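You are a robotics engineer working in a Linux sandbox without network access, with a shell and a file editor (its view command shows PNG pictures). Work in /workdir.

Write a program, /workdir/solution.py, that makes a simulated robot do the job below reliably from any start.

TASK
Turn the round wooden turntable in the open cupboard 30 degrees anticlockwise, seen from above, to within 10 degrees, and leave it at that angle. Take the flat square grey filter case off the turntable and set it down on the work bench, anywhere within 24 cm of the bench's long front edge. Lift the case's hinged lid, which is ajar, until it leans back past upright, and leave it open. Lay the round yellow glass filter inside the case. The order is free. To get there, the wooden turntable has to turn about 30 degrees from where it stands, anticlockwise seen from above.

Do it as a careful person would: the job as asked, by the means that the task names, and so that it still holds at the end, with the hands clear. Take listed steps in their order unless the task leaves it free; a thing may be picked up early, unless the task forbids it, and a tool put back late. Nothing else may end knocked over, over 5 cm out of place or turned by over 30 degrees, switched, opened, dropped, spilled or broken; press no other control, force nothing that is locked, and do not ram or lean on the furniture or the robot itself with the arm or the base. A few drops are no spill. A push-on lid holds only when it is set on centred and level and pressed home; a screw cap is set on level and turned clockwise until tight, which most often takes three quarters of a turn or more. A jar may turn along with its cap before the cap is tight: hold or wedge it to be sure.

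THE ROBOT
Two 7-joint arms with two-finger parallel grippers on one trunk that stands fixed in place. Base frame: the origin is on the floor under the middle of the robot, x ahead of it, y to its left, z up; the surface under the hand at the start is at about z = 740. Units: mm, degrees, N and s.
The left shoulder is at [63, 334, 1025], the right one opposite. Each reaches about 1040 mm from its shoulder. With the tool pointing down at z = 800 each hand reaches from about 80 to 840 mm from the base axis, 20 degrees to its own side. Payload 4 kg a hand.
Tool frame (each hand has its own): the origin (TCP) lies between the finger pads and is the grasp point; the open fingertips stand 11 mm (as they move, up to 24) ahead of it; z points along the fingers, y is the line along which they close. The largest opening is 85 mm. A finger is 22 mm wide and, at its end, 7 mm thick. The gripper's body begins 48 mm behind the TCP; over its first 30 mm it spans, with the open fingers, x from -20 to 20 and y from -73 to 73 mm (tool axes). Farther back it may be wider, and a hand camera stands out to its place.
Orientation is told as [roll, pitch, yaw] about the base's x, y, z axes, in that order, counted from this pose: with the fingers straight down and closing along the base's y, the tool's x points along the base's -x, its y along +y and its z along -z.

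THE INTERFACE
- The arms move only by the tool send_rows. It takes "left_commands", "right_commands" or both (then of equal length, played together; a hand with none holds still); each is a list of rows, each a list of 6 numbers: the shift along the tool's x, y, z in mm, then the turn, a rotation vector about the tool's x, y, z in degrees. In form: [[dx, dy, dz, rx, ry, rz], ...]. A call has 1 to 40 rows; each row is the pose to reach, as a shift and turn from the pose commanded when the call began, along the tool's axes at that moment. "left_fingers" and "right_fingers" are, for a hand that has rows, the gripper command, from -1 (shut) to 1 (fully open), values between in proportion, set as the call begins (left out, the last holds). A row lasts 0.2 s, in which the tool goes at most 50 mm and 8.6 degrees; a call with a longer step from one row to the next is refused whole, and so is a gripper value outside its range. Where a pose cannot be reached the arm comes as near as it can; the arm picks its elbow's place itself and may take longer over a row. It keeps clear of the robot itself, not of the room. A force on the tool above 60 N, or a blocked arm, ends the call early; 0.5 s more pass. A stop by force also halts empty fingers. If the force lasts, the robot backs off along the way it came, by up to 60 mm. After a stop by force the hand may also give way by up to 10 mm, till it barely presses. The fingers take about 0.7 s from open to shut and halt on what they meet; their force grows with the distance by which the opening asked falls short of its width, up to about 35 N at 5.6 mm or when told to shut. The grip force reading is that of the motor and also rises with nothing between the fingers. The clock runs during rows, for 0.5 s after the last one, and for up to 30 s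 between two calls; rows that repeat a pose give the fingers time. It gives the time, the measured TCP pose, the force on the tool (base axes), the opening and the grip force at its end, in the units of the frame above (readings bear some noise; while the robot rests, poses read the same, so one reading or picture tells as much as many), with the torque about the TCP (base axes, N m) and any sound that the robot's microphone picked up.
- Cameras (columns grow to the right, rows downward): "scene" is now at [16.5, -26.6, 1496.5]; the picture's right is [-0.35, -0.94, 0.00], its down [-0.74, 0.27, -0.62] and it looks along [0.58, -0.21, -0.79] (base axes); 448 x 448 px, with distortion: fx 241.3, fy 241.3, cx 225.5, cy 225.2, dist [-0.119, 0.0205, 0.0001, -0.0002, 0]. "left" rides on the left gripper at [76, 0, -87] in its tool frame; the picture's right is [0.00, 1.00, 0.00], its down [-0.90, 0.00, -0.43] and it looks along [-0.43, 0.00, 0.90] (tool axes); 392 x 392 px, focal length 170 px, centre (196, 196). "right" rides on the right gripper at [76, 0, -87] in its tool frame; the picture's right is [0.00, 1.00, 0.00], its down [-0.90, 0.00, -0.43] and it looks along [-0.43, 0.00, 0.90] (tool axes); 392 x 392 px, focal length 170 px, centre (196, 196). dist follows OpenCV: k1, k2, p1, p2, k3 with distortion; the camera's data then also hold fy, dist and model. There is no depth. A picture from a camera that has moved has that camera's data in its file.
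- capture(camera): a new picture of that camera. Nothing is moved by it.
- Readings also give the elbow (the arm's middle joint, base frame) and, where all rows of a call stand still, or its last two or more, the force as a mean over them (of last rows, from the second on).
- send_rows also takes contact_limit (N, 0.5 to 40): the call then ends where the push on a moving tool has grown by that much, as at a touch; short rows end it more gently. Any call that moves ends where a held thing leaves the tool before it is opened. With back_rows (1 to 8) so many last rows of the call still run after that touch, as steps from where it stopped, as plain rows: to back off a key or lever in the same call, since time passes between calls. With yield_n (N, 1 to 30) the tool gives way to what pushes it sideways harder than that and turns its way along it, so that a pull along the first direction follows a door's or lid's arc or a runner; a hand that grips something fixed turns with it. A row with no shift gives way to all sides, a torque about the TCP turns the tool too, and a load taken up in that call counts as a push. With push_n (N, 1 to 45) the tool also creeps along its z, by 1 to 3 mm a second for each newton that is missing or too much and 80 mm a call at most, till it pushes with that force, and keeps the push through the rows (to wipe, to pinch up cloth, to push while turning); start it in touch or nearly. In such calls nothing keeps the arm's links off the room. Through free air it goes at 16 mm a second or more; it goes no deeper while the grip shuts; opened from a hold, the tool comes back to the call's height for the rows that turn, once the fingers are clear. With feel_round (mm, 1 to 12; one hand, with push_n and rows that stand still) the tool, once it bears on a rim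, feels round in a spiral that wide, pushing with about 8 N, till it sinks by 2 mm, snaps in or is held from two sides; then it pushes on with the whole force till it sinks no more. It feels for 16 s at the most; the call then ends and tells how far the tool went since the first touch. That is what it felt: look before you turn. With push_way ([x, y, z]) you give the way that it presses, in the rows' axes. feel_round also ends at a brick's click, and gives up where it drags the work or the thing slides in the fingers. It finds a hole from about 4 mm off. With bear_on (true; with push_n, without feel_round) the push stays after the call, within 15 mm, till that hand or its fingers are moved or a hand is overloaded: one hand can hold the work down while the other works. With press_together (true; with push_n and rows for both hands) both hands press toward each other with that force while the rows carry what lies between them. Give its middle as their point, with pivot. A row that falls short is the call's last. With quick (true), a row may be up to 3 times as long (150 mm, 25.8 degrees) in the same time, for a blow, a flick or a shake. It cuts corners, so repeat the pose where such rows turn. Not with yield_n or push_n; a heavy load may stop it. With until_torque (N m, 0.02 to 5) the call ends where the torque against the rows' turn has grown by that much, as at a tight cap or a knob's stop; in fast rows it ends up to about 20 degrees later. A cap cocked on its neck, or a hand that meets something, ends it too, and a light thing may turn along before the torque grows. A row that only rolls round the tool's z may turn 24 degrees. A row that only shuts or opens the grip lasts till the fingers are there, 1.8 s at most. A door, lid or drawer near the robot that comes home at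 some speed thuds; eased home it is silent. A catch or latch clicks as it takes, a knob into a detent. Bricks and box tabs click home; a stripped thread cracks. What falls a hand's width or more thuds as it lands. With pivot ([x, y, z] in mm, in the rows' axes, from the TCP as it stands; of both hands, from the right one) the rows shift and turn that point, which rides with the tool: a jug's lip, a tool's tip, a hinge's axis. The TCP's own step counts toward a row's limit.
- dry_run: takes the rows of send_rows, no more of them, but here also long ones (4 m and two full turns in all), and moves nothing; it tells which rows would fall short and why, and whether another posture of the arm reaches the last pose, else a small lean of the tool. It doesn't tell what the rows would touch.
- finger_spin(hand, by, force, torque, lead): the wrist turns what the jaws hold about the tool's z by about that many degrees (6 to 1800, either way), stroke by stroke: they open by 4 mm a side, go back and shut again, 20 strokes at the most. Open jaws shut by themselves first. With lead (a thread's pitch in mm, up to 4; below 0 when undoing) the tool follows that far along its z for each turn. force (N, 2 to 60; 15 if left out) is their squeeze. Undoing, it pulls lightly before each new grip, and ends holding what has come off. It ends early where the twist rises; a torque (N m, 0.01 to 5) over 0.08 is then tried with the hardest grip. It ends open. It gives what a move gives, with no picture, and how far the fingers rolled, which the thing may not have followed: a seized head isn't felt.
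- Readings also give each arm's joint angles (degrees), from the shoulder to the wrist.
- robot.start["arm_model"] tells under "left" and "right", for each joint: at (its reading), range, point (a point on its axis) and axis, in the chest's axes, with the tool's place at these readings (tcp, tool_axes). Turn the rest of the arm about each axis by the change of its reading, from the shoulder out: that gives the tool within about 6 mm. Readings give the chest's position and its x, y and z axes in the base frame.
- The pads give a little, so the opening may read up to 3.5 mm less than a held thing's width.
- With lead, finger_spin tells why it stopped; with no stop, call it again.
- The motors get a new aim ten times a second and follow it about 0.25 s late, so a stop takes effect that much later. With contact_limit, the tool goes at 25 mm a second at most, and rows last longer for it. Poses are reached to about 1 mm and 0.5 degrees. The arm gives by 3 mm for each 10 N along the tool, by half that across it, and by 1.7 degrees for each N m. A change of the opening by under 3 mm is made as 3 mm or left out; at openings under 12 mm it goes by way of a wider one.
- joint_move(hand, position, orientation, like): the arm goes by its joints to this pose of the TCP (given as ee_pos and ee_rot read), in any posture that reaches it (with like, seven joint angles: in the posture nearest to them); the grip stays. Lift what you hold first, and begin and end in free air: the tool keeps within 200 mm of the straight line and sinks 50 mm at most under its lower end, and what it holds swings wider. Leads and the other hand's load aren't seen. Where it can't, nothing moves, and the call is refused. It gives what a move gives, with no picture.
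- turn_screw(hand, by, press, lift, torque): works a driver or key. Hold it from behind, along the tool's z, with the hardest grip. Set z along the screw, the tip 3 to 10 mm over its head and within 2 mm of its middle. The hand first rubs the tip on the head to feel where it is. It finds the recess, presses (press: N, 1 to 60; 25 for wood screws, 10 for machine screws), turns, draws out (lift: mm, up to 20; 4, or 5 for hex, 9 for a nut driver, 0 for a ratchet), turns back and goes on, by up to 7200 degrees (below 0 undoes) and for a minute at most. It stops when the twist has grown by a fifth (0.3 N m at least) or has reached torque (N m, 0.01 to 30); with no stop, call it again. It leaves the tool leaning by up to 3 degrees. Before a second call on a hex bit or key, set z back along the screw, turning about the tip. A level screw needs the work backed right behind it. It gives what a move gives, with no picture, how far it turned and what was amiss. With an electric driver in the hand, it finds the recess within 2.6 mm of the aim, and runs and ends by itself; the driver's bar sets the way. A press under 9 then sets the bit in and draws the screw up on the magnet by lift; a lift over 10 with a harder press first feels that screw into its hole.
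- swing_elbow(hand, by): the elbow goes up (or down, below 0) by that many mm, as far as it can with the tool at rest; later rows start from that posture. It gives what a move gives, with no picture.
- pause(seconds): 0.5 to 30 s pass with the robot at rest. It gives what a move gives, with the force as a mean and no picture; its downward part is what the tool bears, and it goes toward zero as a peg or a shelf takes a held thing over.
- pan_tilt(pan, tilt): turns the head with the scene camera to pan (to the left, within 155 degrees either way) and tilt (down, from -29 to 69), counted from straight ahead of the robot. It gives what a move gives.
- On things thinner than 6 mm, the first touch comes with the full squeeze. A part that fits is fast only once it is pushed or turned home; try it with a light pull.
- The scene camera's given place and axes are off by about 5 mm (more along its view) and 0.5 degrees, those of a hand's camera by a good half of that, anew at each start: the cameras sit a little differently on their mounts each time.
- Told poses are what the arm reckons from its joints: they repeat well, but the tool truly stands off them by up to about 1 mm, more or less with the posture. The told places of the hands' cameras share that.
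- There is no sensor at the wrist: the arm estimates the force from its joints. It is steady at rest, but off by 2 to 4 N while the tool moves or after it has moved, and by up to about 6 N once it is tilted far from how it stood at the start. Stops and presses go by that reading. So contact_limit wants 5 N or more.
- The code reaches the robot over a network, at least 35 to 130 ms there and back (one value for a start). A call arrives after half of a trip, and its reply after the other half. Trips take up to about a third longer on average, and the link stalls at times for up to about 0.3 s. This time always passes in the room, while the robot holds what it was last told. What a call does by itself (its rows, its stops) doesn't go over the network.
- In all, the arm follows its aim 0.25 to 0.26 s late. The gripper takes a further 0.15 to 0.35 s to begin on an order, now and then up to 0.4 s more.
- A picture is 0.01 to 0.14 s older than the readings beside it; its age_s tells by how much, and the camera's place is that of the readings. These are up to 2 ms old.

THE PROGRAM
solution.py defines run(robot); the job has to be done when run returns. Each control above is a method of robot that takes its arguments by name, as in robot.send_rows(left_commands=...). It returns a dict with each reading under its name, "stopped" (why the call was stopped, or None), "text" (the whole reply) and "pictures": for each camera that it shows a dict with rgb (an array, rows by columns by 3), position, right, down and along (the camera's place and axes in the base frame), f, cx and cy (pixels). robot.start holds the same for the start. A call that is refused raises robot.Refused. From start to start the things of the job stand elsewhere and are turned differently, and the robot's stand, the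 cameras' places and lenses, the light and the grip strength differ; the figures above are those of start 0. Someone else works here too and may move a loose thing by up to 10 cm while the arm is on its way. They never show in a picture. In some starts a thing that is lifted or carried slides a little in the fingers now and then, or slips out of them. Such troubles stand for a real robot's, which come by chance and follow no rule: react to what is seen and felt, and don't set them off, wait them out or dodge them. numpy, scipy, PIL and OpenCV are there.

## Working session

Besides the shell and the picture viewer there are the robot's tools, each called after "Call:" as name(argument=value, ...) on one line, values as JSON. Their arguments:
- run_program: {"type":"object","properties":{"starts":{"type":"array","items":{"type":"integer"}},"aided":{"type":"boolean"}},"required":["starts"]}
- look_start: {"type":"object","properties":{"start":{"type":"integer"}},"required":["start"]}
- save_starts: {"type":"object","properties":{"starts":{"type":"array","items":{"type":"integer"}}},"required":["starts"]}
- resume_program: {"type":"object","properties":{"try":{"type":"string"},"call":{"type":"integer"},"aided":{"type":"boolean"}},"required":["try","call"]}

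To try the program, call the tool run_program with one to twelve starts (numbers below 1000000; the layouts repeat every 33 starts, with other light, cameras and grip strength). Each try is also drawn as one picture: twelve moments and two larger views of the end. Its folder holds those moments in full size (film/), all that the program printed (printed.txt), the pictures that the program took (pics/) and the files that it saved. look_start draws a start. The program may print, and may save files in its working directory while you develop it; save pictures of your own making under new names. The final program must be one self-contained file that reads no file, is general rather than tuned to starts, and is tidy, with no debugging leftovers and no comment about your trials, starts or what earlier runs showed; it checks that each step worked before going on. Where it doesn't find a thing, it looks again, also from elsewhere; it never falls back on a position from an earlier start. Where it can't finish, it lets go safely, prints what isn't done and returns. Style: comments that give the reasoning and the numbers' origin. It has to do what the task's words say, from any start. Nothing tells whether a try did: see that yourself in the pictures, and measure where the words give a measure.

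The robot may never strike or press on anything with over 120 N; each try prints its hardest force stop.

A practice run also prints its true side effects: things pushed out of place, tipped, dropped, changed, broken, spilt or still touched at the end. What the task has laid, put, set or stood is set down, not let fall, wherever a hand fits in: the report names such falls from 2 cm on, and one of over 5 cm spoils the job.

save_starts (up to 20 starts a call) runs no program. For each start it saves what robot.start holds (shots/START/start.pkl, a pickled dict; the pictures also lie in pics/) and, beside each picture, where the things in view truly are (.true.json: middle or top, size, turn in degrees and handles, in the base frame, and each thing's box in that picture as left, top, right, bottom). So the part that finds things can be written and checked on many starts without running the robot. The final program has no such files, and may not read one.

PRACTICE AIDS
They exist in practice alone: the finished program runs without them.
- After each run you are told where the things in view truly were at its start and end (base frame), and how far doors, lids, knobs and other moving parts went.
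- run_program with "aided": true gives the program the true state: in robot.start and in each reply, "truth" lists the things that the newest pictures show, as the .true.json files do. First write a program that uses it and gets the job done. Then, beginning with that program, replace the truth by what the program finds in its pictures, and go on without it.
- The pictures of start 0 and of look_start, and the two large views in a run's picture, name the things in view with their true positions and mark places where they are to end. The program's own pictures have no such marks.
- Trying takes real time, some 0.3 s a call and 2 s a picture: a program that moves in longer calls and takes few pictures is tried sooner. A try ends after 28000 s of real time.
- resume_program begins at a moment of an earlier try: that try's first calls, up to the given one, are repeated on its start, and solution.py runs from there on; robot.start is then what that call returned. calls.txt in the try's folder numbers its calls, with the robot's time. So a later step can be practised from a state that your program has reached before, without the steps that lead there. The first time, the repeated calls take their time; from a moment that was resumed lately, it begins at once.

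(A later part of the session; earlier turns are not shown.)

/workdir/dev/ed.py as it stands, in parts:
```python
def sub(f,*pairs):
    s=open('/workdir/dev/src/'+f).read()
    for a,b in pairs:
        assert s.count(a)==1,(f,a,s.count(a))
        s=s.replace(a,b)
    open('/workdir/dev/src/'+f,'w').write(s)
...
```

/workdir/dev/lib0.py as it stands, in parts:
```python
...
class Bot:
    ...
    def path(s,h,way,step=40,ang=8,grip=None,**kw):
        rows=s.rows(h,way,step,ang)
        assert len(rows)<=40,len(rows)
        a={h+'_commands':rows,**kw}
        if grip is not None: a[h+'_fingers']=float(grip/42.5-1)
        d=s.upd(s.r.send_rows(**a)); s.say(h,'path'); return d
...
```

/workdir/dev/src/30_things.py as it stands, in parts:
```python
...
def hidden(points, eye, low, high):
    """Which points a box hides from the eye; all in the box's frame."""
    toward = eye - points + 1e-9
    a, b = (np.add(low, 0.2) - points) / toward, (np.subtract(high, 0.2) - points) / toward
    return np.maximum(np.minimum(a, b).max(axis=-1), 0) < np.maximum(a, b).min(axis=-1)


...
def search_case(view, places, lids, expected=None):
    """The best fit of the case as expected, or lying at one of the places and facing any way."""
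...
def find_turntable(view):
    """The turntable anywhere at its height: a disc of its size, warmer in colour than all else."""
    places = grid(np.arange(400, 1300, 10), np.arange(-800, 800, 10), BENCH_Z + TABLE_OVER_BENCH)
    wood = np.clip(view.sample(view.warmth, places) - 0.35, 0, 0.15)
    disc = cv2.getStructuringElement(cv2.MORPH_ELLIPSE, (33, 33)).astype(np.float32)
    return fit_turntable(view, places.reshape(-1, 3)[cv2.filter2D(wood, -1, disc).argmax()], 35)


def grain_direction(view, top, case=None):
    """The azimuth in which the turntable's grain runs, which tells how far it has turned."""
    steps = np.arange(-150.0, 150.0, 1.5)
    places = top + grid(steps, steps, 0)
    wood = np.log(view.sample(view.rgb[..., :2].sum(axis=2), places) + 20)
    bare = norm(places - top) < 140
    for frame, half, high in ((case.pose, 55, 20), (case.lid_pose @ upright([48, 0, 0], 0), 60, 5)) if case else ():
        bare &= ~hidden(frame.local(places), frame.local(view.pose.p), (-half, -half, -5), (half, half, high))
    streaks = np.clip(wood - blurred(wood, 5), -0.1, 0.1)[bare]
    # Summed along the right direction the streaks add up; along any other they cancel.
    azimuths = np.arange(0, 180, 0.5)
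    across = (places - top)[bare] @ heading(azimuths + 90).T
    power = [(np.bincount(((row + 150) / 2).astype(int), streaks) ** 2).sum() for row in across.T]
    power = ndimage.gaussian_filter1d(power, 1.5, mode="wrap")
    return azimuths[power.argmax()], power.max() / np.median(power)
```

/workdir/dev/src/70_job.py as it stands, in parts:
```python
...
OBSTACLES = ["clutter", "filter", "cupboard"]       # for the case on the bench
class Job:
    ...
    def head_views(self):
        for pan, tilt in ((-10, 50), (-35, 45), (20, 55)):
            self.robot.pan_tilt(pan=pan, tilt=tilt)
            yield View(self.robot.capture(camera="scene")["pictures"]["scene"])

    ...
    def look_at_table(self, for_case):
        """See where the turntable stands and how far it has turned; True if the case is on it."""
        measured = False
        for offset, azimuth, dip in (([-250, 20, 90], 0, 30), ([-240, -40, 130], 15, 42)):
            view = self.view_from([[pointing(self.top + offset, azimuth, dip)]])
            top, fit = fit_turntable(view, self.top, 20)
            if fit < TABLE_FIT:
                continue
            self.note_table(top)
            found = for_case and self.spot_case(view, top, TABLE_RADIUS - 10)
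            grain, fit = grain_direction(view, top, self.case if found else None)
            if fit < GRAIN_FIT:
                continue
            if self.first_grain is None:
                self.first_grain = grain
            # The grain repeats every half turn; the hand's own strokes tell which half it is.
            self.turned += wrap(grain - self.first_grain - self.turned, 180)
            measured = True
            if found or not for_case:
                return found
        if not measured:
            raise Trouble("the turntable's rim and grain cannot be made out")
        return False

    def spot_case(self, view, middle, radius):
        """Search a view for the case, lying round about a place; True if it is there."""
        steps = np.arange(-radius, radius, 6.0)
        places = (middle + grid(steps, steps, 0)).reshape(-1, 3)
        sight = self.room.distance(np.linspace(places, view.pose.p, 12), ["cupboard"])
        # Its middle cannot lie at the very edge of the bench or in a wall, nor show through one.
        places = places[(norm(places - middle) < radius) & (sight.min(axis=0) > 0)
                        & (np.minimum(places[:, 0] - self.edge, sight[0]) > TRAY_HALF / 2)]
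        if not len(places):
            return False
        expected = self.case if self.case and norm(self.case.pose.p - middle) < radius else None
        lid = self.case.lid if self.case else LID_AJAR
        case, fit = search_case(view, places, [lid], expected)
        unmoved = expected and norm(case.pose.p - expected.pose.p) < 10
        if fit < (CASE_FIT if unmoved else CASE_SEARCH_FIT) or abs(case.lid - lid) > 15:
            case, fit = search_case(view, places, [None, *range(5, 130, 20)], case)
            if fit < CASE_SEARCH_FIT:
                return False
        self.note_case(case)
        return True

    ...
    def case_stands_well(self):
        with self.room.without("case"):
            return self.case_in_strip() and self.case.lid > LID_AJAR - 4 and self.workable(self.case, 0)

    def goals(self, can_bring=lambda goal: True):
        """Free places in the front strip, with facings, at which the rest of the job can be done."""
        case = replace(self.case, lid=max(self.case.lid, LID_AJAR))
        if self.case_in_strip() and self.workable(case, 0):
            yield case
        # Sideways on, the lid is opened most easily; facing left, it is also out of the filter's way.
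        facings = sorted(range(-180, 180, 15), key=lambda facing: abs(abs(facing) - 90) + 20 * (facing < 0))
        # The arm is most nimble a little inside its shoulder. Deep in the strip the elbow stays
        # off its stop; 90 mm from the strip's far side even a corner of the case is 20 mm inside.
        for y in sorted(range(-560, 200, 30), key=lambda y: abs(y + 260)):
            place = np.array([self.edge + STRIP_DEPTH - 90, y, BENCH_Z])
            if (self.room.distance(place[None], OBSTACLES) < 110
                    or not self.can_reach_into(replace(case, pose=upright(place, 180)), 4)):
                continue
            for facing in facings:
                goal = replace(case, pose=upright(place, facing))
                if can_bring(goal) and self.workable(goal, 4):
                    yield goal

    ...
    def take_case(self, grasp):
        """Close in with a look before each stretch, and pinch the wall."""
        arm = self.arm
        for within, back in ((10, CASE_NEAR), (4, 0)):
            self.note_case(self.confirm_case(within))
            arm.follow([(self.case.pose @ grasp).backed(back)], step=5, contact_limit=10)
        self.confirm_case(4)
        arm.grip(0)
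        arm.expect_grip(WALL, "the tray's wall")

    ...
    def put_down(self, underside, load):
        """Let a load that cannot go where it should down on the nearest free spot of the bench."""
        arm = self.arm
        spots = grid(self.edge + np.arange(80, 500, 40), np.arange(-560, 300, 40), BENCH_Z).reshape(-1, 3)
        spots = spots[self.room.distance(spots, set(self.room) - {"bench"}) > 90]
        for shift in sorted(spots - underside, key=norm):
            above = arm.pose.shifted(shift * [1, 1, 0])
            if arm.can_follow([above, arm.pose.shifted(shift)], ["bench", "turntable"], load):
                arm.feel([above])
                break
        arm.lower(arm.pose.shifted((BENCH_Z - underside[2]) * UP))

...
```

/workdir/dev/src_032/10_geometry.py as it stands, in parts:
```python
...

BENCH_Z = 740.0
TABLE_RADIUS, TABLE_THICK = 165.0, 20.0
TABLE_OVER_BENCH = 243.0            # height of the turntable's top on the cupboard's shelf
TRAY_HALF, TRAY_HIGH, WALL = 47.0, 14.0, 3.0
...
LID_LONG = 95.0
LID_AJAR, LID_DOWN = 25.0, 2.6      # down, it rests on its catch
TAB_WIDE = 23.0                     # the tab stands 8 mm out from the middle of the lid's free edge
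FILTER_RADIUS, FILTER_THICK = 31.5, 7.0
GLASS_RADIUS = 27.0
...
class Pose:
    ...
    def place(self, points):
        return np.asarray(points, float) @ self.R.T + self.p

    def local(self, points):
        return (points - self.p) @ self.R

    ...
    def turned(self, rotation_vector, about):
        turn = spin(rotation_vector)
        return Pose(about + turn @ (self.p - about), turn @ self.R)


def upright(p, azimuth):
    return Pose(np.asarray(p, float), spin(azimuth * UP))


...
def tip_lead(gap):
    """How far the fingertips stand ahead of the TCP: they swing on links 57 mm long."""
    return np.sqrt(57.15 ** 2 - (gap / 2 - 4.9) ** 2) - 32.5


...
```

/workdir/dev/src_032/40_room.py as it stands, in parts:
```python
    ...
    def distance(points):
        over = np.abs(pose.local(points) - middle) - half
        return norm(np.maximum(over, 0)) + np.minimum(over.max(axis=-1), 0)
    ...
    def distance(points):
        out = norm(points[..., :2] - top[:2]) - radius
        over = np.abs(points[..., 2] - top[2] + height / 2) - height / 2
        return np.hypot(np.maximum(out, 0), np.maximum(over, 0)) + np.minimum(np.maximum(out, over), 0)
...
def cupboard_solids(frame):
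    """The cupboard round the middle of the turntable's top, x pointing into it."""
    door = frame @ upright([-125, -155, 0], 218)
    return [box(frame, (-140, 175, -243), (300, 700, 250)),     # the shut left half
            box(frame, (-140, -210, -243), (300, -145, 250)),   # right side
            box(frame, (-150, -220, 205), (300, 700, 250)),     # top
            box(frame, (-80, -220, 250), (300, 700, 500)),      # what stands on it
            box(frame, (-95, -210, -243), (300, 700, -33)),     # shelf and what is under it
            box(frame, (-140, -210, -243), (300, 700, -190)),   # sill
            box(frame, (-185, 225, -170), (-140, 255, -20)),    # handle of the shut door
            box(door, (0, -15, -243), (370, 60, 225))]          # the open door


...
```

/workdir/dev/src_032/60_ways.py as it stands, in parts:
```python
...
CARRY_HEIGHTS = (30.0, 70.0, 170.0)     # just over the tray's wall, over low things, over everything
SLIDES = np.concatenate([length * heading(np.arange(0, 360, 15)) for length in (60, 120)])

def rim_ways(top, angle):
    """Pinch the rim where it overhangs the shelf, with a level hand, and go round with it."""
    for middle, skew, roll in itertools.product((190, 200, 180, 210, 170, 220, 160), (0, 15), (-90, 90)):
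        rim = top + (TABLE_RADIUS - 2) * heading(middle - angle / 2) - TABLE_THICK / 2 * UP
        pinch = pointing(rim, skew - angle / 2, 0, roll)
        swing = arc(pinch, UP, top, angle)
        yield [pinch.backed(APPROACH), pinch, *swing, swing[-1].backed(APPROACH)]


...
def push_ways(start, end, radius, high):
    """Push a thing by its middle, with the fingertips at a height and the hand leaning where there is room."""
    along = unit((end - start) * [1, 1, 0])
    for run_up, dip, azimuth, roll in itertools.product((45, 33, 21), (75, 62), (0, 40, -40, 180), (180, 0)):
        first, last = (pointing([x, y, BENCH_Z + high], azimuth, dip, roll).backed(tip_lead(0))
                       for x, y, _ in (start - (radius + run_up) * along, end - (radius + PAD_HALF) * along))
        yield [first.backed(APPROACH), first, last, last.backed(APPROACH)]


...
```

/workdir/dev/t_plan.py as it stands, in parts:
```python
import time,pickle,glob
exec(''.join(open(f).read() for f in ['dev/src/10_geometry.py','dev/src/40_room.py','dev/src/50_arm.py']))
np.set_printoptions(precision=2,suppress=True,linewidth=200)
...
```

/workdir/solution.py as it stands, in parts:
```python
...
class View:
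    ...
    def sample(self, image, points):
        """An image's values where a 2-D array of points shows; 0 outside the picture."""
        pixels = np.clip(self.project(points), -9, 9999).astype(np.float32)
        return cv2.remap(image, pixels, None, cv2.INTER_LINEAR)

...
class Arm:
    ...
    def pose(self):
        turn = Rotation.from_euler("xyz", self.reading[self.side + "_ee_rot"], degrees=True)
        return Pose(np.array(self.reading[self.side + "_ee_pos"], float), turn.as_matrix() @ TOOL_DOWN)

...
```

```bash
cd /workdir && cat > /tmp/e.py <<'E'
import sys; sys.path.insert(0,'dev')
from ed import *
sub('10_geometry.py',
('BENCH_Z = 740.0\n','BENCH_Z = 740.0                     # as given; the robot\'s trunk does not rise or sink\n'),
('''    """How far the fingertips stand ahead of the TCP: they swing on links 57 mm long."""
''','''    """How far the fingertips stand ahead of the TCP.

    They swing on links 57 mm long; the offsets make that the given 11 mm open and 24 mm shut.
    """
'''))
sub('30_things.py',
('''    wood = np.clip(view.sample(view.warmth, places) - 0.35, 0, 0.15)
    disc = cv2.getStructuringElement(cv2.MORPH_ELLIPSE, (33, 33)).astype(np.float32)
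''','''    wood = np.clip(view.sample(view.warmth, places) - 0.35, 0, 0.15)     # midway from bench to turntable
    disc = cv2.getStructuringElement(cv2.MORPH_ELLIPSE, (33, 33)).astype(np.float32)    # in cells of 10 mm
'''),
('''    for frame, half, high in ((case.pose, 55, 20), (case.lid_pose @ upright([48, 0, 0], 0), 60, 5)) if case else ():
        bare &= ~hidden(frame.local(places), frame.local(view.pose.p), (-half, -half, -5), (half, half, high))
''','''    if case:    # tray and lid, each with a margin of about a centimetre
        for frame, half, high in ((case.pose, 55, 20), (case.lid_pose @ upright(TRAY_HALF * X, 0), 60, 5)):
            bare &= ~hidden(frame.local(places), frame.local(view.pose.p), (-half, -half, -5), (half, half, high))
'''),
('''    """The azimuth in which the turntable's grain runs, which tells how far it has turned."""
''','''    """The azimuth of the turntable's grain, which tells how far it has turned, and how clearly it shows."""
'''))
sub('40_room.py',
('''    """The cupboard round the middle of the turntable's top, x pointing into it."""
''','''    """The cupboard round the middle of the turntable's top, x pointing into it.

    Its sizes were read off pictures and rounded outward.
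    """
'''))
sub('60_ways.py',
('''SLIDES = np.concatenate(''','''# Shifts over the bench, by about one and two filter widths, that may bring a thing out of a corner.
SLIDES = np.concatenate('''),
('''    """Pinch the rim where it overhangs the shelf, with a level hand, and go round with it."""
''','''    """Pinch the rim where it overhangs the shelf, with a level hand, and go round with it.

    The stroke is centred near azimuth 180, the rim's frontmost point, and the hand points
    about straight into the cupboard half way through it.
    """
'''),
('''    """Push a thing by its middle, with the fingertips at a height and the hand leaning where there is room."""
''','''    """Push a thing by its middle, with the fingertips at a height and the hand leaning where there is room.

    The fingers come down well behind it if they can; the shortest run-up leaves them 10 mm.
    """
'''))
sub('70_job.py',
('''        measured = False
        for offset, azimuth, dip in''','''        measured = False
        # From just outside the cupboard, with all of the turntable in the picture above the fingers.
        for offset, azimuth, dip in'''),
('''        for pan, tilt in ((-10, 50), (-35, 45), (20, 55)):
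''','''        for pan, tilt in ((-10, 50), (-35, 45), (20, 55)):      # bench and cupboard; then right and left
'''),
('''            case, fit = search_case(view, places, [None, *range(5, 130, 20)], case)
''','''            # After a fall it may lie upside down, or with its lid at any angle.
            case, fit = search_case(view, places, [None, *range(5, 130, 20)], case)
'''),
('''            if (self.room.distance(place[None], OBSTACLES) < 110
''','''            if (self.room.distance(place[None], OBSTACLES) < 110    # the open lid reaches 96 mm out
'''),
('''        spots = spots[self.room.distance(spots, set(self.room) - {"bench"}) > 90]
''','''        spots = spots[self.room.distance(spots, set(self.room) - {"bench"}) > 90]    # the case's corners: 66 mm
'''),
('''        """Close in with a look before each stretch, and pinch the wall."""
''','''        """Close in with a look before each stretch, and pinch the wall.

        Small shifts are the looks' own error and are followed; after a larger one the way is planned anew.
        """
'''))
sub('10_geometry.py',
('''LID_AJAR, LID_DOWN = 25.0, 2.6      # down, it rests on its catch
''','''LID_AJAR, LID_DOWN = 25.0, 2.6      # down, it rests on its catch
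LID_LEAST = 21.0                    # from this angle on the fingers pass under the lid
'''))
s=open('dev/src/70_job.py').read().replace('LID_AJAR - 4','LID_LEAST'); open('dev/src/70_job.py','w').write(s)
E
python /tmp/e.py && dev/build.sh && awk 'length>118{print FILENAME": "FNR": "length}' solution.py; dev/build.sh dbg
```

```text
ATTR? pop
ATTR? get
1642 solution.py
ATTR? pop
ATTR? get
1692 solution.py
```

Call:
run_program(starts=[139,146,147,148,155,163,164,132,135,143])

```text
start 139: the program ran to its end; ended at 419 s after 187 calls; force stops 0; side effects: filter yellow was dropped, not set down; picture: runs/033_start139/film.png
truly, at the start (base frame, mm): wooden turntable middle [910.0, -240.0, 973.0], turned to -0.0 degrees (shut 0.0, open 360.0); grey filter case middle [834.0, -134.0, 990.0], turned -135.0 degrees; bench front strip top [315.0, -50.0, 740.0], turned -90.0 degrees; grey filter case lid middle [838.0, -138.0, 1020.0], turned to 24.6 degrees (shut 0.0, open 125.0); yellow filter middle [346.0, 39.0, 743.0], turned 44.0 degrees; grey filter case top [835.0, -135.0, 986.0], turned -135.0 degrees; wide-angle lens front cap middle [482.0, 18.0, 841.0], turned -70.0 degrees; wide-angle lens focus ring middle [482.0, 18.0, 804.0], turned to 0.0 degrees (shut 0.0, open 120.0); wide-angle lens middle [482.0, 18.0, 792.0], turned -70.0 degrees
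truly, at the end (base frame, mm): wooden turntable middle [911.0, -239.0, 973.0], turned to 31.4 degrees (shut 0.0, open 360.0); grey filter case middle [336.0, -193.0, 747.0], turned 2.0 degrees; bench front strip top [315.0, -50.0, 740.0], turned -90.0 degrees; grey filter case lid middle [333.0, -115.0, 794.0], turned to 125.0 degrees (shut 0.0, open 125.0); yellow filter middle [400.0, -185.0, 753.0], turned 78.0 degrees; grey filter case top [336.0, -192.0, 743.0], turned 2.0 degrees; ultra-wide lens front cap middle [480.0, -120.0, 799.0], turned -115.0 degrees; ultra-wide lens focus ring middle [480.0, -120.0, 787.0], turned to 0.0 degrees (shut 0.0, open 120.0); ultra-wide lens middle [480.0, -120.0, 771.0], turned -115.0 degrees; ultra-wide lens aperture ring middle [480.0, -120.0, 760.0], turned to 0.0 degrees (shut 0.0, open 51.0); wide-angle lens front cap middle [482.0, 18.0, 841.0], turned -70.0 degrees; reportage lens front cap middle [572.0, -50.0, 829.0], turned -82.0 degrees; wide-angle lens focus ring middle [482.0, 18.0, 804.0], turned to 0.0 degrees (shut 0.0, open 120.0); wide-angle lens middle [482.0, 18.0, 792.0], turned -70.0 degrees; reportage lens focus ring middle [572.0, -50.0, 799.0], turned to 0.0 degrees (shut 0.0, open 120.0); reportage lens middle [572.0, -50.0, 786.0], turned -82.0 degrees
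truly, parts that move: wooden turntable turns from 0 (shut) to 360 (open) degrees: -0 at the start, -0 to 31.4 on the way, 31.4 at the end; grey filter case lid turns from 0 (shut) to 125 (open) degrees: 24.6 at the start, 24.5 to 125 on the way, 125 at the end; wide-angle lens focus ring turns from 0 (shut) to 120 (open) degrees: 0 at the start, 0 to 0 on the way, 0 at the end; cupboard wing latch turns from 0 (shut) to 90 (open) degrees: 90 at the start, 90 to 90 on the way, 90 at the end; right cupboard door turns from 0 (shut) to 128 (open) degrees: 128 at the start, 128 to 128 on the way, 128 at the end; telephoto lens aperture ring turns from 0 (shut) to 51 (open) degrees: 0 at the start, 0 to 0 on the way, 0 at the end; portrait lens focus ring turns from 0 (shut) to 120 (open) degrees: 0 at the start, 0 to 0 on the way, 0 at the end; ultra-wide lens focus ring turns from 0 (shut) to 120 (open) degrees: 0 at the start, 0 to 0 on the way, 0 at the end
setting the case on the bench: stopped in row 40 (right hand): the held thing left the tool; the commanded pose is now the measured one
laying the filter in the case: stopped in row 14 (right hand): the held thing left the tool; the commanded pose is now the measured one
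laying the filter in the case: the filter is not under the hand
laying the filter in the case: the filter is not under the hand
laying the filter in the case: the filter is no longer where it was
laying the filter in the case: the filter is no longer where it was
Not done: laying the filter in the case

start 146: the program ran to its end; ended at 265 s after 115 calls; force stops 0; side effects: none; picture: runs/033_start146/film.png
truly, at the start (base frame, mm): wooden turntable middle [910.0, -190.0, 973.0], turned to -0.0 degrees (shut 0.0, open 360.0); grey filter case middle [822.0, -103.0, 990.0], turned -81.0 degrees; bench front strip top [315.0, 0.0, 740.0], turned -90.0 degrees; grey filter case lid middle [827.0, -102.0, 1020.0], turned to 24.6 degrees (shut 0.0, open 125.0); yellow filter middle [327.0, 82.0, 743.0], turned -137.0 degrees; grey filter case top [823.0, -103.0, 986.0], turned -81.0 degrees; wide-angle lens front cap middle [482.0, 68.0, 841.0], turned -70.0 degrees; wide-angle lens focus ring middle [482.0, 68.0, 804.0], turned to 0.0 degrees (shut 0.0, open 120.0); wide-angle lens middle [482.0, 68.0, 792.0], turned -70.0 degrees; reportage lens front cap middle [572.0, 0.0, 829.0], turned -82.0 degrees; ultra-wide lens front cap middle [480.0, -70.0, 799.0], turned -115.0 degrees
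truly, at the end (base frame, mm): wooden turntable middle [910.0, -190.0, 973.0], turned to 29.1 degrees (shut 0.0, open 360.0); grey filter case middle [339.0, -140.0, 747.0], turned -61.0 degrees; bench front strip top [315.0, 0.0, 740.0], turned -90.0 degrees; grey filter case lid middle [404.0, -104.0, 797.0], turned to 118.7 degrees (shut 0.0, open 125.0); yellow filter middle [340.0, -140.0, 747.0], turned 134.0 degrees; grey filter case top [340.0, -139.0, 743.0], turned -61.0 degrees; ultra-wide lens front cap middle [480.0, -70.0, 799.0], turned -115.0 degrees; ultra-wide lens focus ring middle [480.0, -70.0, 787.0], turned to 0.0 degrees (shut 0.0, open 120.0); ultra-wide lens middle [480.0, -70.0, 771.0], turned -115.0 degrees; right cupboard door middle [646.0, -455.0, 990.0], turned to 128.0 degrees (shut 0.0, open 128.0); wide-angle lens front cap middle [482.0, 68.0, 841.0], turned -70.0 degrees; reportage lens front cap middle [572.0, 0.0, 829.0], turned -82.0 degrees; wide-angle lens focus ring middle [482.0, 68.0, 804.0], turned to 0.0 degrees (shut 0.0, open 120.0); reportage lens focus ring middle [572.0, 0.0, 799.0], turned to 0.0 degrees (shut 0.0, open 120.0); wide-angle lens middle [482.0, 68.0, 792.0], turned -70.0 degrees; reportage lens middle [572.0, 0.0, 786.0], turned -82.0 degrees
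truly, parts that move: wooden turntable turns from 0 (shut) to 360 (open) degrees: -0 at the start, -0 to 29.1 on the way, 29.1 at the end; grey filter case lid turns from 0 (shut) to 125 (open) degrees: 24.6 at the start, 24.1 to 118.7 on the way, 118.7 at the end; wide-angle lens focus ring turns from 0 (shut) to 120 (open) degrees: 0 at the start, 0 to 0 on the way, 0 at the end; right cupboard door turns from 0 (shut) to 128 (open) degrees: 128 at the start, 128 to 128 on the way, 128 at the end; cupboard wing latch turns from 0 (shut) to 90 (open) degrees: 90 at the start, 90 to 90 on the way, 90 at the end; telephoto lens aperture ring turns from 0 (shut) to 51 (open) degrees: 0 at the start, 0 to 0 on the way, 0 at the end; portrait lens focus ring turns from 0 (shut) to 120 (open) degrees: 0 at the start, 0 to 0 on the way, 0 at the end; telephoto lens focus ring turns from 0 (shut) to 120 (open) degrees: 0 at the start, 0 to 0 on the way, 0 at the end
Done: turntable at 29 degrees, lid at 118 degrees.

start 147: the program ran to its end; ended at 220 s after 95 calls; force stops 0; side effects: none; picture: runs/033_start147/film.png
truly, at the start (base frame, mm): wooden turntable middle [910.0, -190.0, 973.0], turned to -0.0 degrees (shut 0.0, open 360.0); grey filter case middle [854.0, -118.0, 990.0], turned -72.0 degrees; bench front strip top [315.0, 0.0, 740.0], turned -90.0 degrees; grey filter case lid middle [859.0, -117.0, 1020.0], turned to 24.6 degrees (shut 0.0, open 125.0); yellow filter middle [321.0, 82.0, 743.0], turned -117.0 degrees; grey filter case top [855.0, -118.0, 986.0], turned -72.0 degrees; wide-angle lens front cap middle [482.0, 68.0, 841.0], turned -70.0 degrees; cupboard wing latch middle [540.0, -545.0, 1172.0], turned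 to 90.0 degrees (shut 0.0, open 90.0); wide-angle lens focus ring middle [482.0, 68.0, 804.0], turned to 0.0 degrees (shut 0.0, open 120.0); wide-angle lens middle [482.0, 68.0, 792.0], turned -70.0 degrees
truly, at the end (base frame, mm): wooden turntable middle [910.0, -190.0, 973.0], turned to 29.6 degrees (shut 0.0, open 360.0); grey filter case middle [341.0, -228.0, 747.0], turned -166.0 degrees; bench front strip top [315.0, 0.0, 740.0], turned -90.0 degrees; grey filter case lid middle [359.0, -299.0, 798.0], turned to 117.9 degrees (shut 0.0, open 125.0); yellow filter middle [342.0, -230.0, 747.0], turned -120.0 degrees; grey filter case top [341.0, -229.0, 743.0], turned -166.0 degrees; ultra-wide lens front cap middle [480.0, -70.0, 799.0], turned -115.0 degrees; ultra-wide lens focus ring middle [480.0, -70.0, 787.0], turned to 0.0 degrees (shut 0.0, open 120.0); ultra-wide lens middle [480.0, -70.0, 771.0], turned -115.0 degrees; right cupboard door middle [646.0, -455.0, 990.0], turned to 128.0 degrees (shut 0.0, open 128.0); wide-angle lens front cap middle [482.0, 68.0, 841.0], turned -70.0 degrees; reportage lens front cap middle [572.0, 0.0, 829.0], turned -82.0 degrees; wide-angle lens focus ring middle [482.0, 68.0, 804.0], turned to 0.0 degrees (shut 0.0, open 120.0); reportage lens focus ring middle [572.0, 0.0, 799.0], turned to 0.0 degrees (shut 0.0, open 120.0); wide-angle lens middle [482.0, 68.0, 792.0], turned -70.0 degrees; reportage lens middle [572.0, 0.0, 786.0], turned -82.0 degrees
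truly, parts that move: wooden turntable turns from 0 (shut) to 360 (open) degrees: -0 at the start, -0 to 29.6 on the way, 29.6 at the end; grey filter case lid turns from 0 (shut) to 125 (open) degrees: 24.6 at the start, 24.2 to 118 on the way, 117.9 at the end; cupboard wing latch turns from 0 (shut) to 90 (open) degrees: 90 at the start, 90 to 90 on the way, 90 at the end; wide-angle lens focus ring turns from 0 (shut) to 120 (open) degrees: 0 at the start, 0 to 0 on the way, 0 at the end; right cupboard door turns from 0 (shut) to 128 (open) degrees: 128 at the start, 128 to 128 on the way, 128 at the end; telephoto lens aperture ring turns from 0 (shut) to 51 (open) degrees: 0 at the start, 0 to 0 on the way, 0 at the end; portrait lens focus ring turns from 0 (shut) to 120 (open) degrees: 0 at the start, 0 to 0 on the way, 0 at the end; telephoto lens focus ring turns from 0 (shut) to 120 (open) degrees: 0 at the start, 0 to 0 on the way, 0 at the end
Done: turntable at 30 degrees, lid at 118 degrees.

start 148: the program ran to its end; ended at 322 s after 139 calls; force stops 0; side effects: none; picture: runs/033_start148/film.png
truly, at the start (base frame, mm): wooden turntable middle [910.0, -190.0, 973.0], turned to -0.0 degrees (shut 0.0, open 360.0); grey filter case middle [832.0, -114.0, 990.0], turned 45.0 degrees; bench front strip top [315.0, 0.0, 740.0], turned -90.0 degrees; grey filter case lid middle [828.0, -110.0, 1020.0], turned to 24.6 degrees (shut 0.0, open 125.0); yellow filter middle [360.0, 55.0, 743.0], turned -128.0 degrees; grey filter case top [831.0, -113.0, 986.0], turned 45.0 degrees; cupboard wing latch middle [540.0, -545.0, 1172.0], turned to 90.0 degrees (shut 0.0, open 90.0); wide-angle lens front cap middle [482.0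, 68.0, 841.0], turned -70.0 degrees; right cupboard door middle [646.0, -455.0, 990.0], turned to 128.0 degrees (shut 0.0, open 128.0); wide-angle lens focus ring middle [482.0, 68.0, 804.0], turned to 0.0 degrees (shut 0.0, open 120.0); wide-angle lens middle [482.0, 68.0, 792.0], turned -70.0 degrees; reportage lens front cap middle [572.0, 0.0, 829.0], turned -82.0 degrees; ultra-wide lens front cap middle [480.0, -70.0, 799.0], turned -115.0 degrees
truly, at the end (base frame, mm): wooden turntable middle [910.0, -190.0, 973.0], turned to 29.6 degrees (shut 0.0, open 360.0); grey filter case middle [338.0, -142.0, 747.0], turned -60.0 degrees; bench front strip top [315.0, 0.0, 740.0], turned -90.0 degrees; grey filter case lid middle [401.0, -105.0, 797.0], turned to 118.6 degrees (shut 0.0, open 125.0); yellow filter middle [338.0, -142.0, 747.0], turned 102.0 degrees; grey filter case top [338.0, -142.0, 743.0], turned -60.0 degrees; ultra-wide lens front cap middle [480.0, -70.0, 799.0], turned -115.0 degrees; ultra-wide lens focus ring middle [480.0, -70.0, 787.0], turned to 0.0 degrees (shut 0.0, open 120.0); ultra-wide lens middle [480.0, -70.0, 771.0], turned -115.0 degrees; right cupboard door middle [646.0, -455.0, 990.0], turned to 128.0 degrees (shut 0.0, open 128.0); wide-angle lens front cap middle [482.0, 68.0, 841.0], turned -70.0 degrees; reportage lens front cap middle [572.0, 0.0, 829.0], turned -82.0 degrees; wide-angle lens focus ring middle [482.0, 68.0, 804.0], turned to 0.0 degrees (shut 0.0, open 120.0); reportage lens focus ring middle [572.0, 0.0, 799.0], turned to 0.0 degrees (shut 0.0, open 120.0); wide-angle lens middle [482.0, 68.0, 792.0], turned -70.0 degrees; reportage lens middle [572.0, 0.0, 786.0], turned -82.0 degrees
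truly, parts that move: wooden turntable turns from 0 (shut) to 360 (open) degrees: -0 at the start, -13.9 to 29.6 on the way, 29.6 at the end; grey filter case lid turns from 0 (shut) to 125 (open) degrees: 24.6 at the start, 23.5 to 118.6 on the way, 118.6 at the end; cupboard wing latch turns from 0 (shut) to 90 (open) degrees: 90 at the start, 90 to 90 on the way, 90 at the end; right cupboard door turns from 0 (shut) to 128 (open) degrees: 128 at the start, 128 to 128 on the way, 128 at the end; wide-angle lens focus ring turns from 0 (shut) to 120 (open) degrees: 0 at the start, 0 to 0 on the way, 0 at the end; telephoto lens aperture ring turns from 0 (shut) to 51 (open) degrees: 0 at the start, 0 to 0 on the way, 0 at the end; portrait lens focus ring turns from 0 (shut) to 120 (open) degrees: 0 at the start, 0 to 0 on the way, 0 at the end; telephoto lens focus ring turns from 0 (shut) to 120 (open) degrees: 0 at the start, 0 to 0 on the way, 0 at the end
laying the filter in the case: the filter is no longer where it was
Done: turntable at 29 degrees, lid at 116 degrees.

start 155: the program ran to its end; ended at 242 s after 100 calls; force stops 0; side effects: none; picture: runs/033_start155/film.png
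truly, at the start (base frame, mm): wooden turntable middle [910.0, -190.0, 973.0], turned to -0.0 degrees (shut 0.0, open 360.0); grey filter case middle [848.0, -123.0, 990.0], turned -4.0 degrees; bench front strip top [315.0, 0.0, 740.0], turned -90.0 degrees; grey filter case lid middle [848.0, -118.0, 1020.0], turned to 24.6 degrees (shut 0.0, open 125.0); yellow filter middle [221.0, 22.0, 743.0], turned 168.0 degrees; grey filter case top [848.0, -122.0, 986.0], turned -4.0 degrees; wide-angle lens front cap middle [482.0, 68.0, 841.0], turned -70.0 degrees; cupboard wing latch middle [540.0, -545.0, 1172.0], turned to 90.0 degrees (shut 0.0, open 90.0); wide-angle lens focus ring middle [482.0, 68.0, 804.0], turned to 0.0 degrees (shut 0.0, open 120.0); wide-angle lens middle [482.0, 68.0, 792.0], turned -70.0 degrees
truly, at the end (base frame, mm): wooden turntable middle [910.0, -190.0, 973.0], turned to 30.2 degrees (shut 0.0, open 360.0); grey filter case middle [338.0, -142.0, 747.0], turned -60.0 degrees; bench front strip top [315.0, 0.0, 740.0], turned -90.0 degrees; grey filter case lid middle [401.0, -106.0, 798.0], turned to 118.2 degrees (shut 0.0, open 125.0); yellow filter middle [340.0, -142.0, 747.0], turned 168.0 degrees; grey filter case top [339.0, -142.0, 743.0], turned -60.0 degrees; ultra-wide lens front cap middle [480.0, -70.0, 799.0], turned -115.0 degrees; ultra-wide lens focus ring middle [480.0, -70.0, 787.0], turned to 0.0 degrees (shut 0.0, open 120.0); ultra-wide lens middle [480.0, -70.0, 771.0], turned -115.0 degrees; right cupboard door middle [646.0, -455.0, 990.0], turned to 128.0 degrees (shut 0.0, open 128.0); wide-angle lens front cap middle [482.0, 68.0, 841.0], turned -70.0 degrees; reportage lens front cap middle [572.0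, 0.0, 829.0], turned -82.0 degrees; wide-angle lens focus ring middle [482.0, 68.0, 804.0], turned to 0.0 degrees (shut 0.0, open 120.0); reportage lens focus ring middle [572.0, 0.0, 799.0], turned to 0.0 degrees (shut 0.0, open 120.0); wide-angle lens middle [482.0, 68.0, 792.0], turned -70.0 degrees; reportage lens middle [572.0, 0.0, 786.0], turned -82.0 degrees
truly, parts that move: wooden turntable turns from 0 (shut) to 360 (open) degrees: -0 at the start, -0 to 30.2 on the way, 30.2 at the end; grey filter case lid turns from 0 (shut) to 125 (open) degrees: 24.6 at the start, 22.9 to 118.2 on the way, 118.2 at the end; cupboard wing latch turns from 0 (shut) to 90 (open) degrees: 90 at the start, 90 to 90 on the way, 90 at the end; wide-angle lens focus ring turns from 0 (shut) to 120 (open) degrees: 0 at the start, 0 to 0 on the way, 0 at the end; right cupboard door turns from 0 (shut) to 128 (open) degrees: 128 at the start, 128 to 128 on the way, 128 at the end; telephoto lens aperture ring turns from 0 (shut) to 51 (open) degrees: 0 at the start, 0 to 0 on the way, 0 at the end; telephoto lens focus ring turns from 0 (shut) to 120 (open) degrees: 0 at the start, 0 to 0 on the way, 0 at the end; portrait lens focus ring turns from 0 (shut) to 120 (open) degrees: 0 at the start, 0 to 0 on the way, 0 at the end
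Done: turntable at 30 degrees, lid at 116 degrees.

start 163: the program ran to its end; ended at 225 s after 98 calls; force stops 0; side effects: none; picture: runs/033_start163/film.png
truly, at the start (base frame, mm): wooden turntable middle [960.0, -190.0, 973.0], turned to -0.0 degrees (shut 0.0, open 360.0); grey filter case middle [896.0, -121.0, 990.0], turned -85.0 degrees; bench front strip top [365.0, 0.0, 740.0], turned -90.0 degrees; grey filter case lid middle [901.0, -121.0, 1020.0], turned to 24.6 degrees (shut 0.0, open 125.0); yellow filter middle [405.0, 62.0, 743.0], turned -3.0 degrees; grey filter case top [897.0, -121.0, 986.0], turned -85.0 degrees; wide-angle lens front cap middle [532.0, 68.0, 841.0], turned -70.0 degrees; wide-angle lens focus ring middle [532.0, 68.0, 804.0], turned to 0.0 degrees (shut 0.0, open 120.0); cupboard wing latch middle [590.0, -545.0, 1172.0], turned to 90.0 degrees (shut 0.0, open 90.0); wide-angle lens middle [532.0, 68.0, 792.0], turned -70.0 degrees
truly, at the end (base frame, mm): wooden turntable middle [960.0, -190.0, 973.0], turned to 28.7 degrees (shut 0.0, open 360.0); grey filter case middle [387.0, -258.0, 747.0], turned -165.0 degrees; bench front strip top [365.0, 0.0, 740.0], turned -90.0 degrees; grey filter case lid middle [405.0, -329.0, 798.0], turned to 118.3 degrees (shut 0.0, open 125.0); yellow filter middle [387.0, -260.0, 747.0], turned -3.0 degrees; grey filter case top [387.0, -259.0, 743.0], turned -165.0 degrees; ultra-wide lens front cap middle [530.0, -70.0, 799.0], turned -115.0 degrees; ultra-wide lens focus ring middle [530.0, -70.0, 787.0], turned to 0.0 degrees (shut 0.0, open 120.0); ultra-wide lens middle [530.0, -70.0, 771.0], turned -115.0 degrees; ultra-wide lens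 aperture ring middle [530.0, -70.0, 760.0], turned to 0.0 degrees (shut 0.0, open 51.0); right cupboard door middle [696.0, -455.0, 990.0], turned to 128.0 degrees (shut 0.0, open 128.0); wide-angle lens front cap middle [532.0, 68.0, 841.0], turned -70.0 degrees; reportage lens front cap middle [622.0, 0.0, 829.0], turned -82.0 degrees; wide-angle lens focus ring middle [532.0, 68.0, 804.0], turned to 0.0 degrees (shut 0.0, open 120.0); reportage lens focus ring middle [622.0, 0.0, 799.0], turned to 0.0 degrees (shut 0.0, open 120.0); wide-angle lens middle [532.0, 68.0, 792.0], turned -70.0 degrees
truly, parts that move: wooden turntable turns from 0 (shut) to 360 (open) degrees: -0 at the start, -0 to 28.8 on the way, 28.7 at the end; grey filter case lid turns from 0 (shut) to 125 (open) degrees: 24.6 at the start, 24 to 118.3 on the way, 118.3 at the end; wide-angle lens focus ring turns from 0 (shut) to 120 (open) degrees: 0 at the start, 0 to 0 on the way, 0 at the end; cupboard wing latch turns from 0 (shut) to 90 (open) degrees: 90 at the start, 90 to 90 on the way, 90 at the end; right cupboard door turns from 0 (shut) to 128 (open) degrees: 128 at the start, 128 to 128 on the way, 128 at the end; telephoto lens aperture ring turns from 0 (shut) to 51 (open) degrees: 0 at the start, 0 to 0 on the way, 0 at the end; ultra-wide lens focus ring turns from 0 (shut) to 120 (open) degrees: 0 at the start, 0 to 0 on the way, 0 at the end; telephoto lens focus ring turns from 0 (shut) to 120 (open) degrees: 0 at the start, 0 to 0 on the way, 0 at the end
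Done: turntable at 28 degrees, lid at 119 degrees.

start 164: the program ran to its end; ended at 370 s after 165 calls; force stops 0; side effects: none; picture: runs/033_start164/film.png
truly, at the start (base frame, mm): wooden turntable middle [910.0, -190.0, 973.0], turned to -0.0 degrees (shut 0.0, open 360.0); grey filter case middle [844.0, -119.0, 990.0], turned -56.0 degrees; bench front strip top [315.0, 0.0, 740.0], turned -90.0 degrees; grey filter case lid middle [848.0, -116.0, 1020.0], turned to 24.6 degrees (shut 0.0, open 125.0); yellow filter middle [360.0, 64.0, 743.0], turned 110.0 degrees; grey filter case top [845.0, -118.0, 986.0], turned -56.0 degrees; wide-angle lens front cap middle [482.0, 68.0, 841.0], turned -70.0 degrees; cupboard wing latch middle [540.0, -545.0, 1172.0], turned to 90.0 degrees (shut 0.0, open 90.0); wide-angle lens focus ring middle [482.0, 68.0, 804.0], turned to 0.0 degrees (shut 0.0, open 120.0); wide-angle lens middle [482.0, 68.0, 792.0], turned -70.0 degrees; reportage lens front cap middle [572.0, 0.0, 829.0], turned -82.0 degrees; ultra-wide lens front cap middle [480.0, -70.0, 799.0], turned -115.0 degrees
truly, at the end (base frame, mm): wooden turntable middle [910.0, -190.0, 973.0], turned to 30.0 degrees (shut 0.0, open 360.0); grey filter case middle [339.0, -230.0, 747.0], turned -180.0 degrees; bench front strip top [315.0, 0.0, 740.0], turned -90.0 degrees; grey filter case lid middle [339.0, -303.0, 798.0], turned to 118.0 degrees (shut 0.0, open 125.0); yellow filter middle [339.0, -231.0, 747.0], turned 106.0 degrees; grey filter case top [339.0, -231.0, 743.0], turned -180.0 degrees; ultra-wide lens front cap middle [480.0, -70.0, 799.0], turned -115.0 degrees; ultra-wide lens focus ring middle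 [480.0, -70.0, 787.0], turned to 0.0 degrees (shut 0.0, open 120.0); ultra-wide lens middle [480.0, -70.0, 771.0], turned -115.0 degrees; ultra-wide lens aperture ring middle [480.0, -70.0, 760.0], turned to 0.0 degrees (shut 0.0, open 51.0); right cupboard door middle [646.0, -455.0, 990.0], turned to 128.0 degrees (shut 0.0, open 128.0); wide-angle lens front cap middle [482.0, 68.0, 841.0], turned -70.0 degrees; reportage lens front cap middle [572.0, 0.0, 829.0], turned -82.0 degrees; wide-angle lens focus ring middle [482.0, 68.0, 804.0], turned to 0.0 degrees (shut 0.0, open 120.0); reportage lens focus ring middle [572.0, 0.0, 799.0], turned to 0.0 degrees (shut 0.0, open 120.0); wide-angle lens middle [482.0, 68.0, 792.0], turned -70.0 degrees
truly, parts that move: wooden turntable turns from 0 (shut) to 360 (open) degrees: -0 at the start, -0 to 30.1 on the way, 30 at the end; grey filter case lid turns from 0 (shut) to 125 (open) degrees: 24.6 at the start, 24.2 to 118.7 on the way, 118 at the end; cupboard wing latch turns from 0 (shut) to 90 (open) degrees: 90 at the start, 90 to 90 on the way, 90 at the end; wide-angle lens focus ring turns from 0 (shut) to 120 (open) degrees: 0 at the start, 0 to 0 on the way, 0 at the end; right cupboard door turns from 0 (shut) to 128 (open) degrees: 128 at the start, 128 to 128 on the way, 128 at the end; telephoto lens aperture ring turns from 0 (shut) to 51 (open) degrees: 0 at the start, 0 to 0 on the way, 0 at the end; portrait lens focus ring turns from 0 (shut) to 120 (open) degrees: 0 at the start, 0 to 0 on the way, 0 at the end; telephoto lens focus ring turns from 0 (shut) to 120 (open) degrees: 0 at the start, 0 to 0 on the way, 0 at the end
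setting the case on the bench: stopped in row 35 (right hand): the held thing left the tool; the commanded pose is now the measured one
opening the lid: the opening reads 0.0 mm, which is not the lid
Done: turntable at 30 degrees, lid at 120 degrees.

start 132: the program ran to its end; ended at 262 s after 119 calls; force stops 0; side effects: none; picture: runs/033_start132/film.png
truly, at the start (base frame, mm): wooden turntable middle [910.0, -190.0, 973.0], turned to -0.0 degrees (shut 0.0, open 360.0); grey filter case middle [834.0, -85.0, 990.0], turned -135.0 degrees; bench front strip top [315.0, 0.0, 740.0], turned -90.0 degrees; grey filter case lid middle [838.0, -88.0, 1020.0], turned to 24.6 degrees (shut 0.0, open 125.0); yellow filter middle [250.0, 65.0, 743.0], turned 54.0 degrees; grey filter case top [835.0, -85.0, 986.0], turned -135.0 degrees; wide-angle lens front cap middle [482.0, 68.0, 841.0], turned -70.0 degrees; cupboard wing latch middle [540.0, -545.0, 1172.0], turned to 90.0 degrees (shut 0.0, open 90.0)
truly, at the end (base frame, mm): wooden turntable middle [910.0, -190.0, 973.0], turned to 29.3 degrees (shut 0.0, open 360.0); grey filter case middle [340.0, -229.0, 747.0], turned 180.0 degrees; bench front strip top [315.0, 0.0, 740.0], turned -90.0 degrees; grey filter case lid middle [340.0, -302.0, 798.0], turned to 118.2 degrees (shut 0.0, open 125.0); yellow filter middle [340.0, -230.0, 747.0], turned 54.0 degrees; grey filter case top [340.0, -230.0, 743.0], turned 180.0 degrees; ultra-wide lens front cap middle [480.0, -70.0, 799.0], turned -115.0 degrees; ultra-wide lens focus ring middle [480.0, -70.0, 787.0], turned to 0.0 degrees (shut 0.0, open 120.0); ultra-wide lens middle [480.0, -70.0, 771.0], turned -115.0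 degrees; ultra-wide lens aperture ring middle [480.0, -70.0, 760.0], turned to 0.0 degrees (shut 0.0, open 51.0); right cupboard door middle [646.0, -455.0, 990.0], turned to 128.0 degrees (shut 0.0, open 128.0); cupboard wing latch middle [540.0, -545.0, 1172.0], turned to 90.0 degrees (shut 0.0, open 90.0); wide-angle lens front cap middle [482.0, 68.0, 841.0], turned -70.0 degrees; reportage lens front cap middle [572.0, 0.0, 829.0], turned -82.0 degrees; wide-angle lens focus ring middle [482.0, 68.0, 804.0], turned to 0.0 degrees (shut 0.0, open 120.0); reportage lens focus ring middle [572.0, 0.0, 799.0], turned to 0.0 degrees (shut 0.0, open 120.0)
truly, parts that move: wooden turntable turns from 0 (shut) to 360 (open) degrees: -0 at the start, -0 to 29.3 on the way, 29.3 at the end; grey filter case lid turns from 0 (shut) to 125 (open) degrees: 24.6 at the start, 24.1 to 118.2 on the way, 118.2 at the end; cupboard wing latch turns from 0 (shut) to 90 (open) degrees: 90 at the start, 90 to 90 on the way, 90 at the end; right cupboard door turns from 0 (shut) to 128 (open) degrees: 128 at the start, 128 to 128 on the way, 128 at the end; telephoto lens aperture ring turns from 0 (shut) to 51 (open) degrees: 0 at the start, 0 to 0 on the way, 0 at the end; telephoto lens focus ring turns from 0 (shut) to 120 (open) degrees: 0 at the start, 0 to 0 on the way, 0 at the end; portrait lens focus ring turns from 0 (shut) to 120 (open) degrees: 0 at the start, 0 to 0 on the way, 0 at the end; macro lens aperture ring turns from 0 (shut) to 60 (open) degrees: 0 at the start, 0 to 0 on the way, 0 at the end
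laying the filter in the case: the filter is no longer where it was
Done: turntable at 29 degrees, lid at 121 degrees.

start 135: the program ran to its end; ended at 252 s after 113 calls; force stops 0; side effects: none; picture: runs/033_start135/film.png
truly, at the start (base frame, mm): wooden turntable middle [960.0, -190.0, 973.0], turned to -0.0 degrees (shut 0.0, open 360.0); grey filter case middle [884.0, -85.0, 990.0], turned -135.0 degrees; bench front strip top [365.0, 0.0, 740.0], turned -90.0 degrees; grey filter case lid middle [888.0, -88.0, 1020.0], turned to 24.6 degrees (shut 0.0, open 125.0); yellow filter middle [336.0, 115.0, 743.0], turned -27.0 degrees; grey filter case top [885.0, -85.0, 986.0], turned -135.0 degrees; wide-angle lens front cap middle [532.0, 68.0, 841.0], turned -70.0 degrees; wide-angle lens focus ring middle [532.0, 68.0, 804.0], turned to 0.0 degrees (shut 0.0, open 120.0)
truly, at the end (base frame, mm): wooden turntable middle [960.0, -190.0, 973.0], turned to 29.2 degrees (shut 0.0, open 360.0); grey filter case middle [354.0, -295.0, 747.0], turned -178.0 degrees; bench front strip top [365.0, 0.0, 740.0], turned -90.0 degrees; grey filter case lid middle [356.0, -368.0, 798.0], turned to 118.2 degrees (shut 0.0, open 125.0); yellow filter middle [353.0, -298.0, 747.0], turned -27.0 degrees; grey filter case top [354.0, -296.0, 743.0], turned -178.0 degrees; ultra-wide lens front cap middle [530.0, -70.0, 799.0], turned -115.0 degrees; ultra-wide lens focus ring middle [530.0, -70.0, 787.0], turned to 0.0 degrees (shut 0.0, open 120.0); ultra-wide lens middle [530.0, -70.0, 771.0], turned -115.0 degrees; ultra-wide lens aperture ring middle [530.0, -70.0, 760.0], turned to 0.0 degrees (shut 0.0, open 51.0); right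 cupboard door middle [696.0, -455.0, 990.0], turned to 128.0 degrees (shut 0.0, open 128.0); cupboard wing latch middle [590.0, -545.0, 1172.0], turned to 90.0 degrees (shut 0.0, open 90.0); wide-angle lens front cap middle [532.0, 68.0, 841.0], turned -70.0 degrees; reportage lens front cap middle [622.0, 0.0, 829.0], turned -82.0 degrees; wide-angle lens focus ring middle [532.0, 68.0, 804.0], turned to 0.0 degrees (shut 0.0, open 120.0); reportage lens focus ring middle [622.0, 0.0, 799.0], turned to 0.0 degrees (shut 0.0, open 120.0)
truly, parts that move: wooden turntable turns from 0 (shut) to 360 (open) degrees: -0 at the start, -0 to 29.2 on the way, 29.2 at the end; grey filter case lid turns from 0 (shut) to 125 (open) degrees: 24.6 at the start, 23.5 to 118.2 on the way, 118.2 at the end; wide-angle lens focus ring turns from 0 (shut) to 120 (open) degrees: 0 at the start, 0 to 0 on the way, 0 at the end; cupboard wing latch turns from 0 (shut) to 90 (open) degrees: 90 at the start, 90 to 90 on the way, 90 at the end; right cupboard door turns from 0 (shut) to 128 (open) degrees: 128 at the start, 128 to 128 on the way, 128 at the end; telephoto lens aperture ring turns from 0 (shut) to 51 (open) degrees: 0 at the start, 0 to 0 on the way, 0 at the end; telephoto lens focus ring turns from 0 (shut) to 120 (open) degrees: 0 at the start, 0 to 0 on the way, 0 at the end; portrait lens focus ring turns from 0 (shut) to 120 (open) degrees: 0 at the start, 0 to 0 on the way, 0 at the end
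opening the lid: the opening reads 0.0 mm, which is not the lid
Done: turntable at 28 degrees, lid at 121 degrees.

start 143: the program ran to its end; ended at 226 s after 94 calls; force stops 0; side effects: none; picture: runs/033_start143/film.png
truly, at the start (base frame, mm): wooden turntable middle [910.0, -240.0, 973.0], turned to -0.0 degrees (shut 0.0, open 360.0); grey filter case middle [834.0, -135.0, 990.0], turned -135.0 degrees; bench front strip top [315.0, -50.0, 740.0], turned -90.0 degrees; grey filter case lid middle [838.0, -138.0, 1020.0], turned to 24.6 degrees (shut 0.0, open 125.0); yellow filter middle [282.0, 70.0, 743.0], turned 23.0 degrees; grey filter case top [835.0, -135.0, 986.0], turned -135.0 degrees; wide-angle lens front cap middle [482.0, 18.0, 841.0], turned -70.0 degrees; wide-angle lens focus ring middle [482.0, 18.0, 804.0], turned to 0.0 degrees (shut 0.0, open 120.0); wide-angle lens middle [482.0, 18.0, 792.0], turned -70.0 degrees; ultra-wide lens front cap middle [480.0, -120.0, 799.0], turned -115.0 degrees
truly, at the end (base frame, mm): wooden turntable middle [910.0, -240.0, 973.0], turned to 30.7 degrees (shut 0.0, open 360.0); grey filter case middle [337.0, -201.0, 747.0], turned 0.0 degrees; bench front strip top [315.0, -50.0, 740.0], turned -90.0 degrees; grey filter case lid middle [336.0, -128.0, 798.0], turned to 118.2 degrees (shut 0.0, open 125.0); yellow filter middle [337.0, -201.0, 747.0], turned 112.0 degrees; grey filter case top [337.0, -200.0, 743.0], turned 0.0 degrees; ultra-wide lens front cap middle [480.0, -120.0, 799.0], turned -115.0 degrees; ultra-wide lens focus ring middle [480.0, -120.0, 787.0], turned to 0.0 degrees (shut 0.0, open 120.0); ultra-wide lens middle [480.0, -120.0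, 771.0], turned -115.0 degrees; ultra-wide lens aperture ring middle [480.0, -120.0, 760.0], turned to 0.0 degrees (shut 0.0, open 51.0); wide-angle lens front cap middle [482.0, 18.0, 841.0], turned -70.0 degrees; reportage lens front cap middle [572.0, -50.0, 829.0], turned -82.0 degrees; wide-angle lens focus ring middle [482.0, 18.0, 804.0], turned to 0.0 degrees (shut 0.0, open 120.0); wide-angle lens middle [482.0, 18.0, 792.0], turned -70.0 degrees; reportage lens focus ring middle [572.0, -50.0, 799.0], turned to 0.0 degrees (shut 0.0, open 120.0); reportage lens middle [572.0, -50.0, 786.0], turned -82.0 degrees
truly, parts that move: wooden turntable turns from 0 (shut) to 360 (open) degrees: -0 at the start, -0 to 30.7 on the way, 30.7 at the end; grey filter case lid turns from 0 (shut) to 125 (open) degrees: 24.6 at the start, 23.3 to 118.3 on the way, 118.2 at the end; wide-angle lens focus ring turns from 0 (shut) to 120 (open) degrees: 0 at the start, 0 to 0 on the way, 0 at the end; cupboard wing latch turns from 0 (shut) to 90 (open) degrees: 90 at the start, 90 to 90 on the way, 90 at the end; right cupboard door turns from 0 (shut) to 128 (open) degrees: 128 at the start, 128 to 128 on the way, 128 at the end; telephoto lens aperture ring turns from 0 (shut) to 51 (open) degrees: 0 at the start, 0 to 0 on the way, 0 at the end; portrait lens focus ring turns from 0 (shut) to 120 (open) degrees: 0 at the start, 0 to 0 on the way, 0 at the end; macro lens aperture ring turns from 0 (shut) to 60 (open) degrees: 0 at the start, 0 to 0 on the way, 0 at the end
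Done: turntable at 30 degrees, lid at 122 degrees.
```

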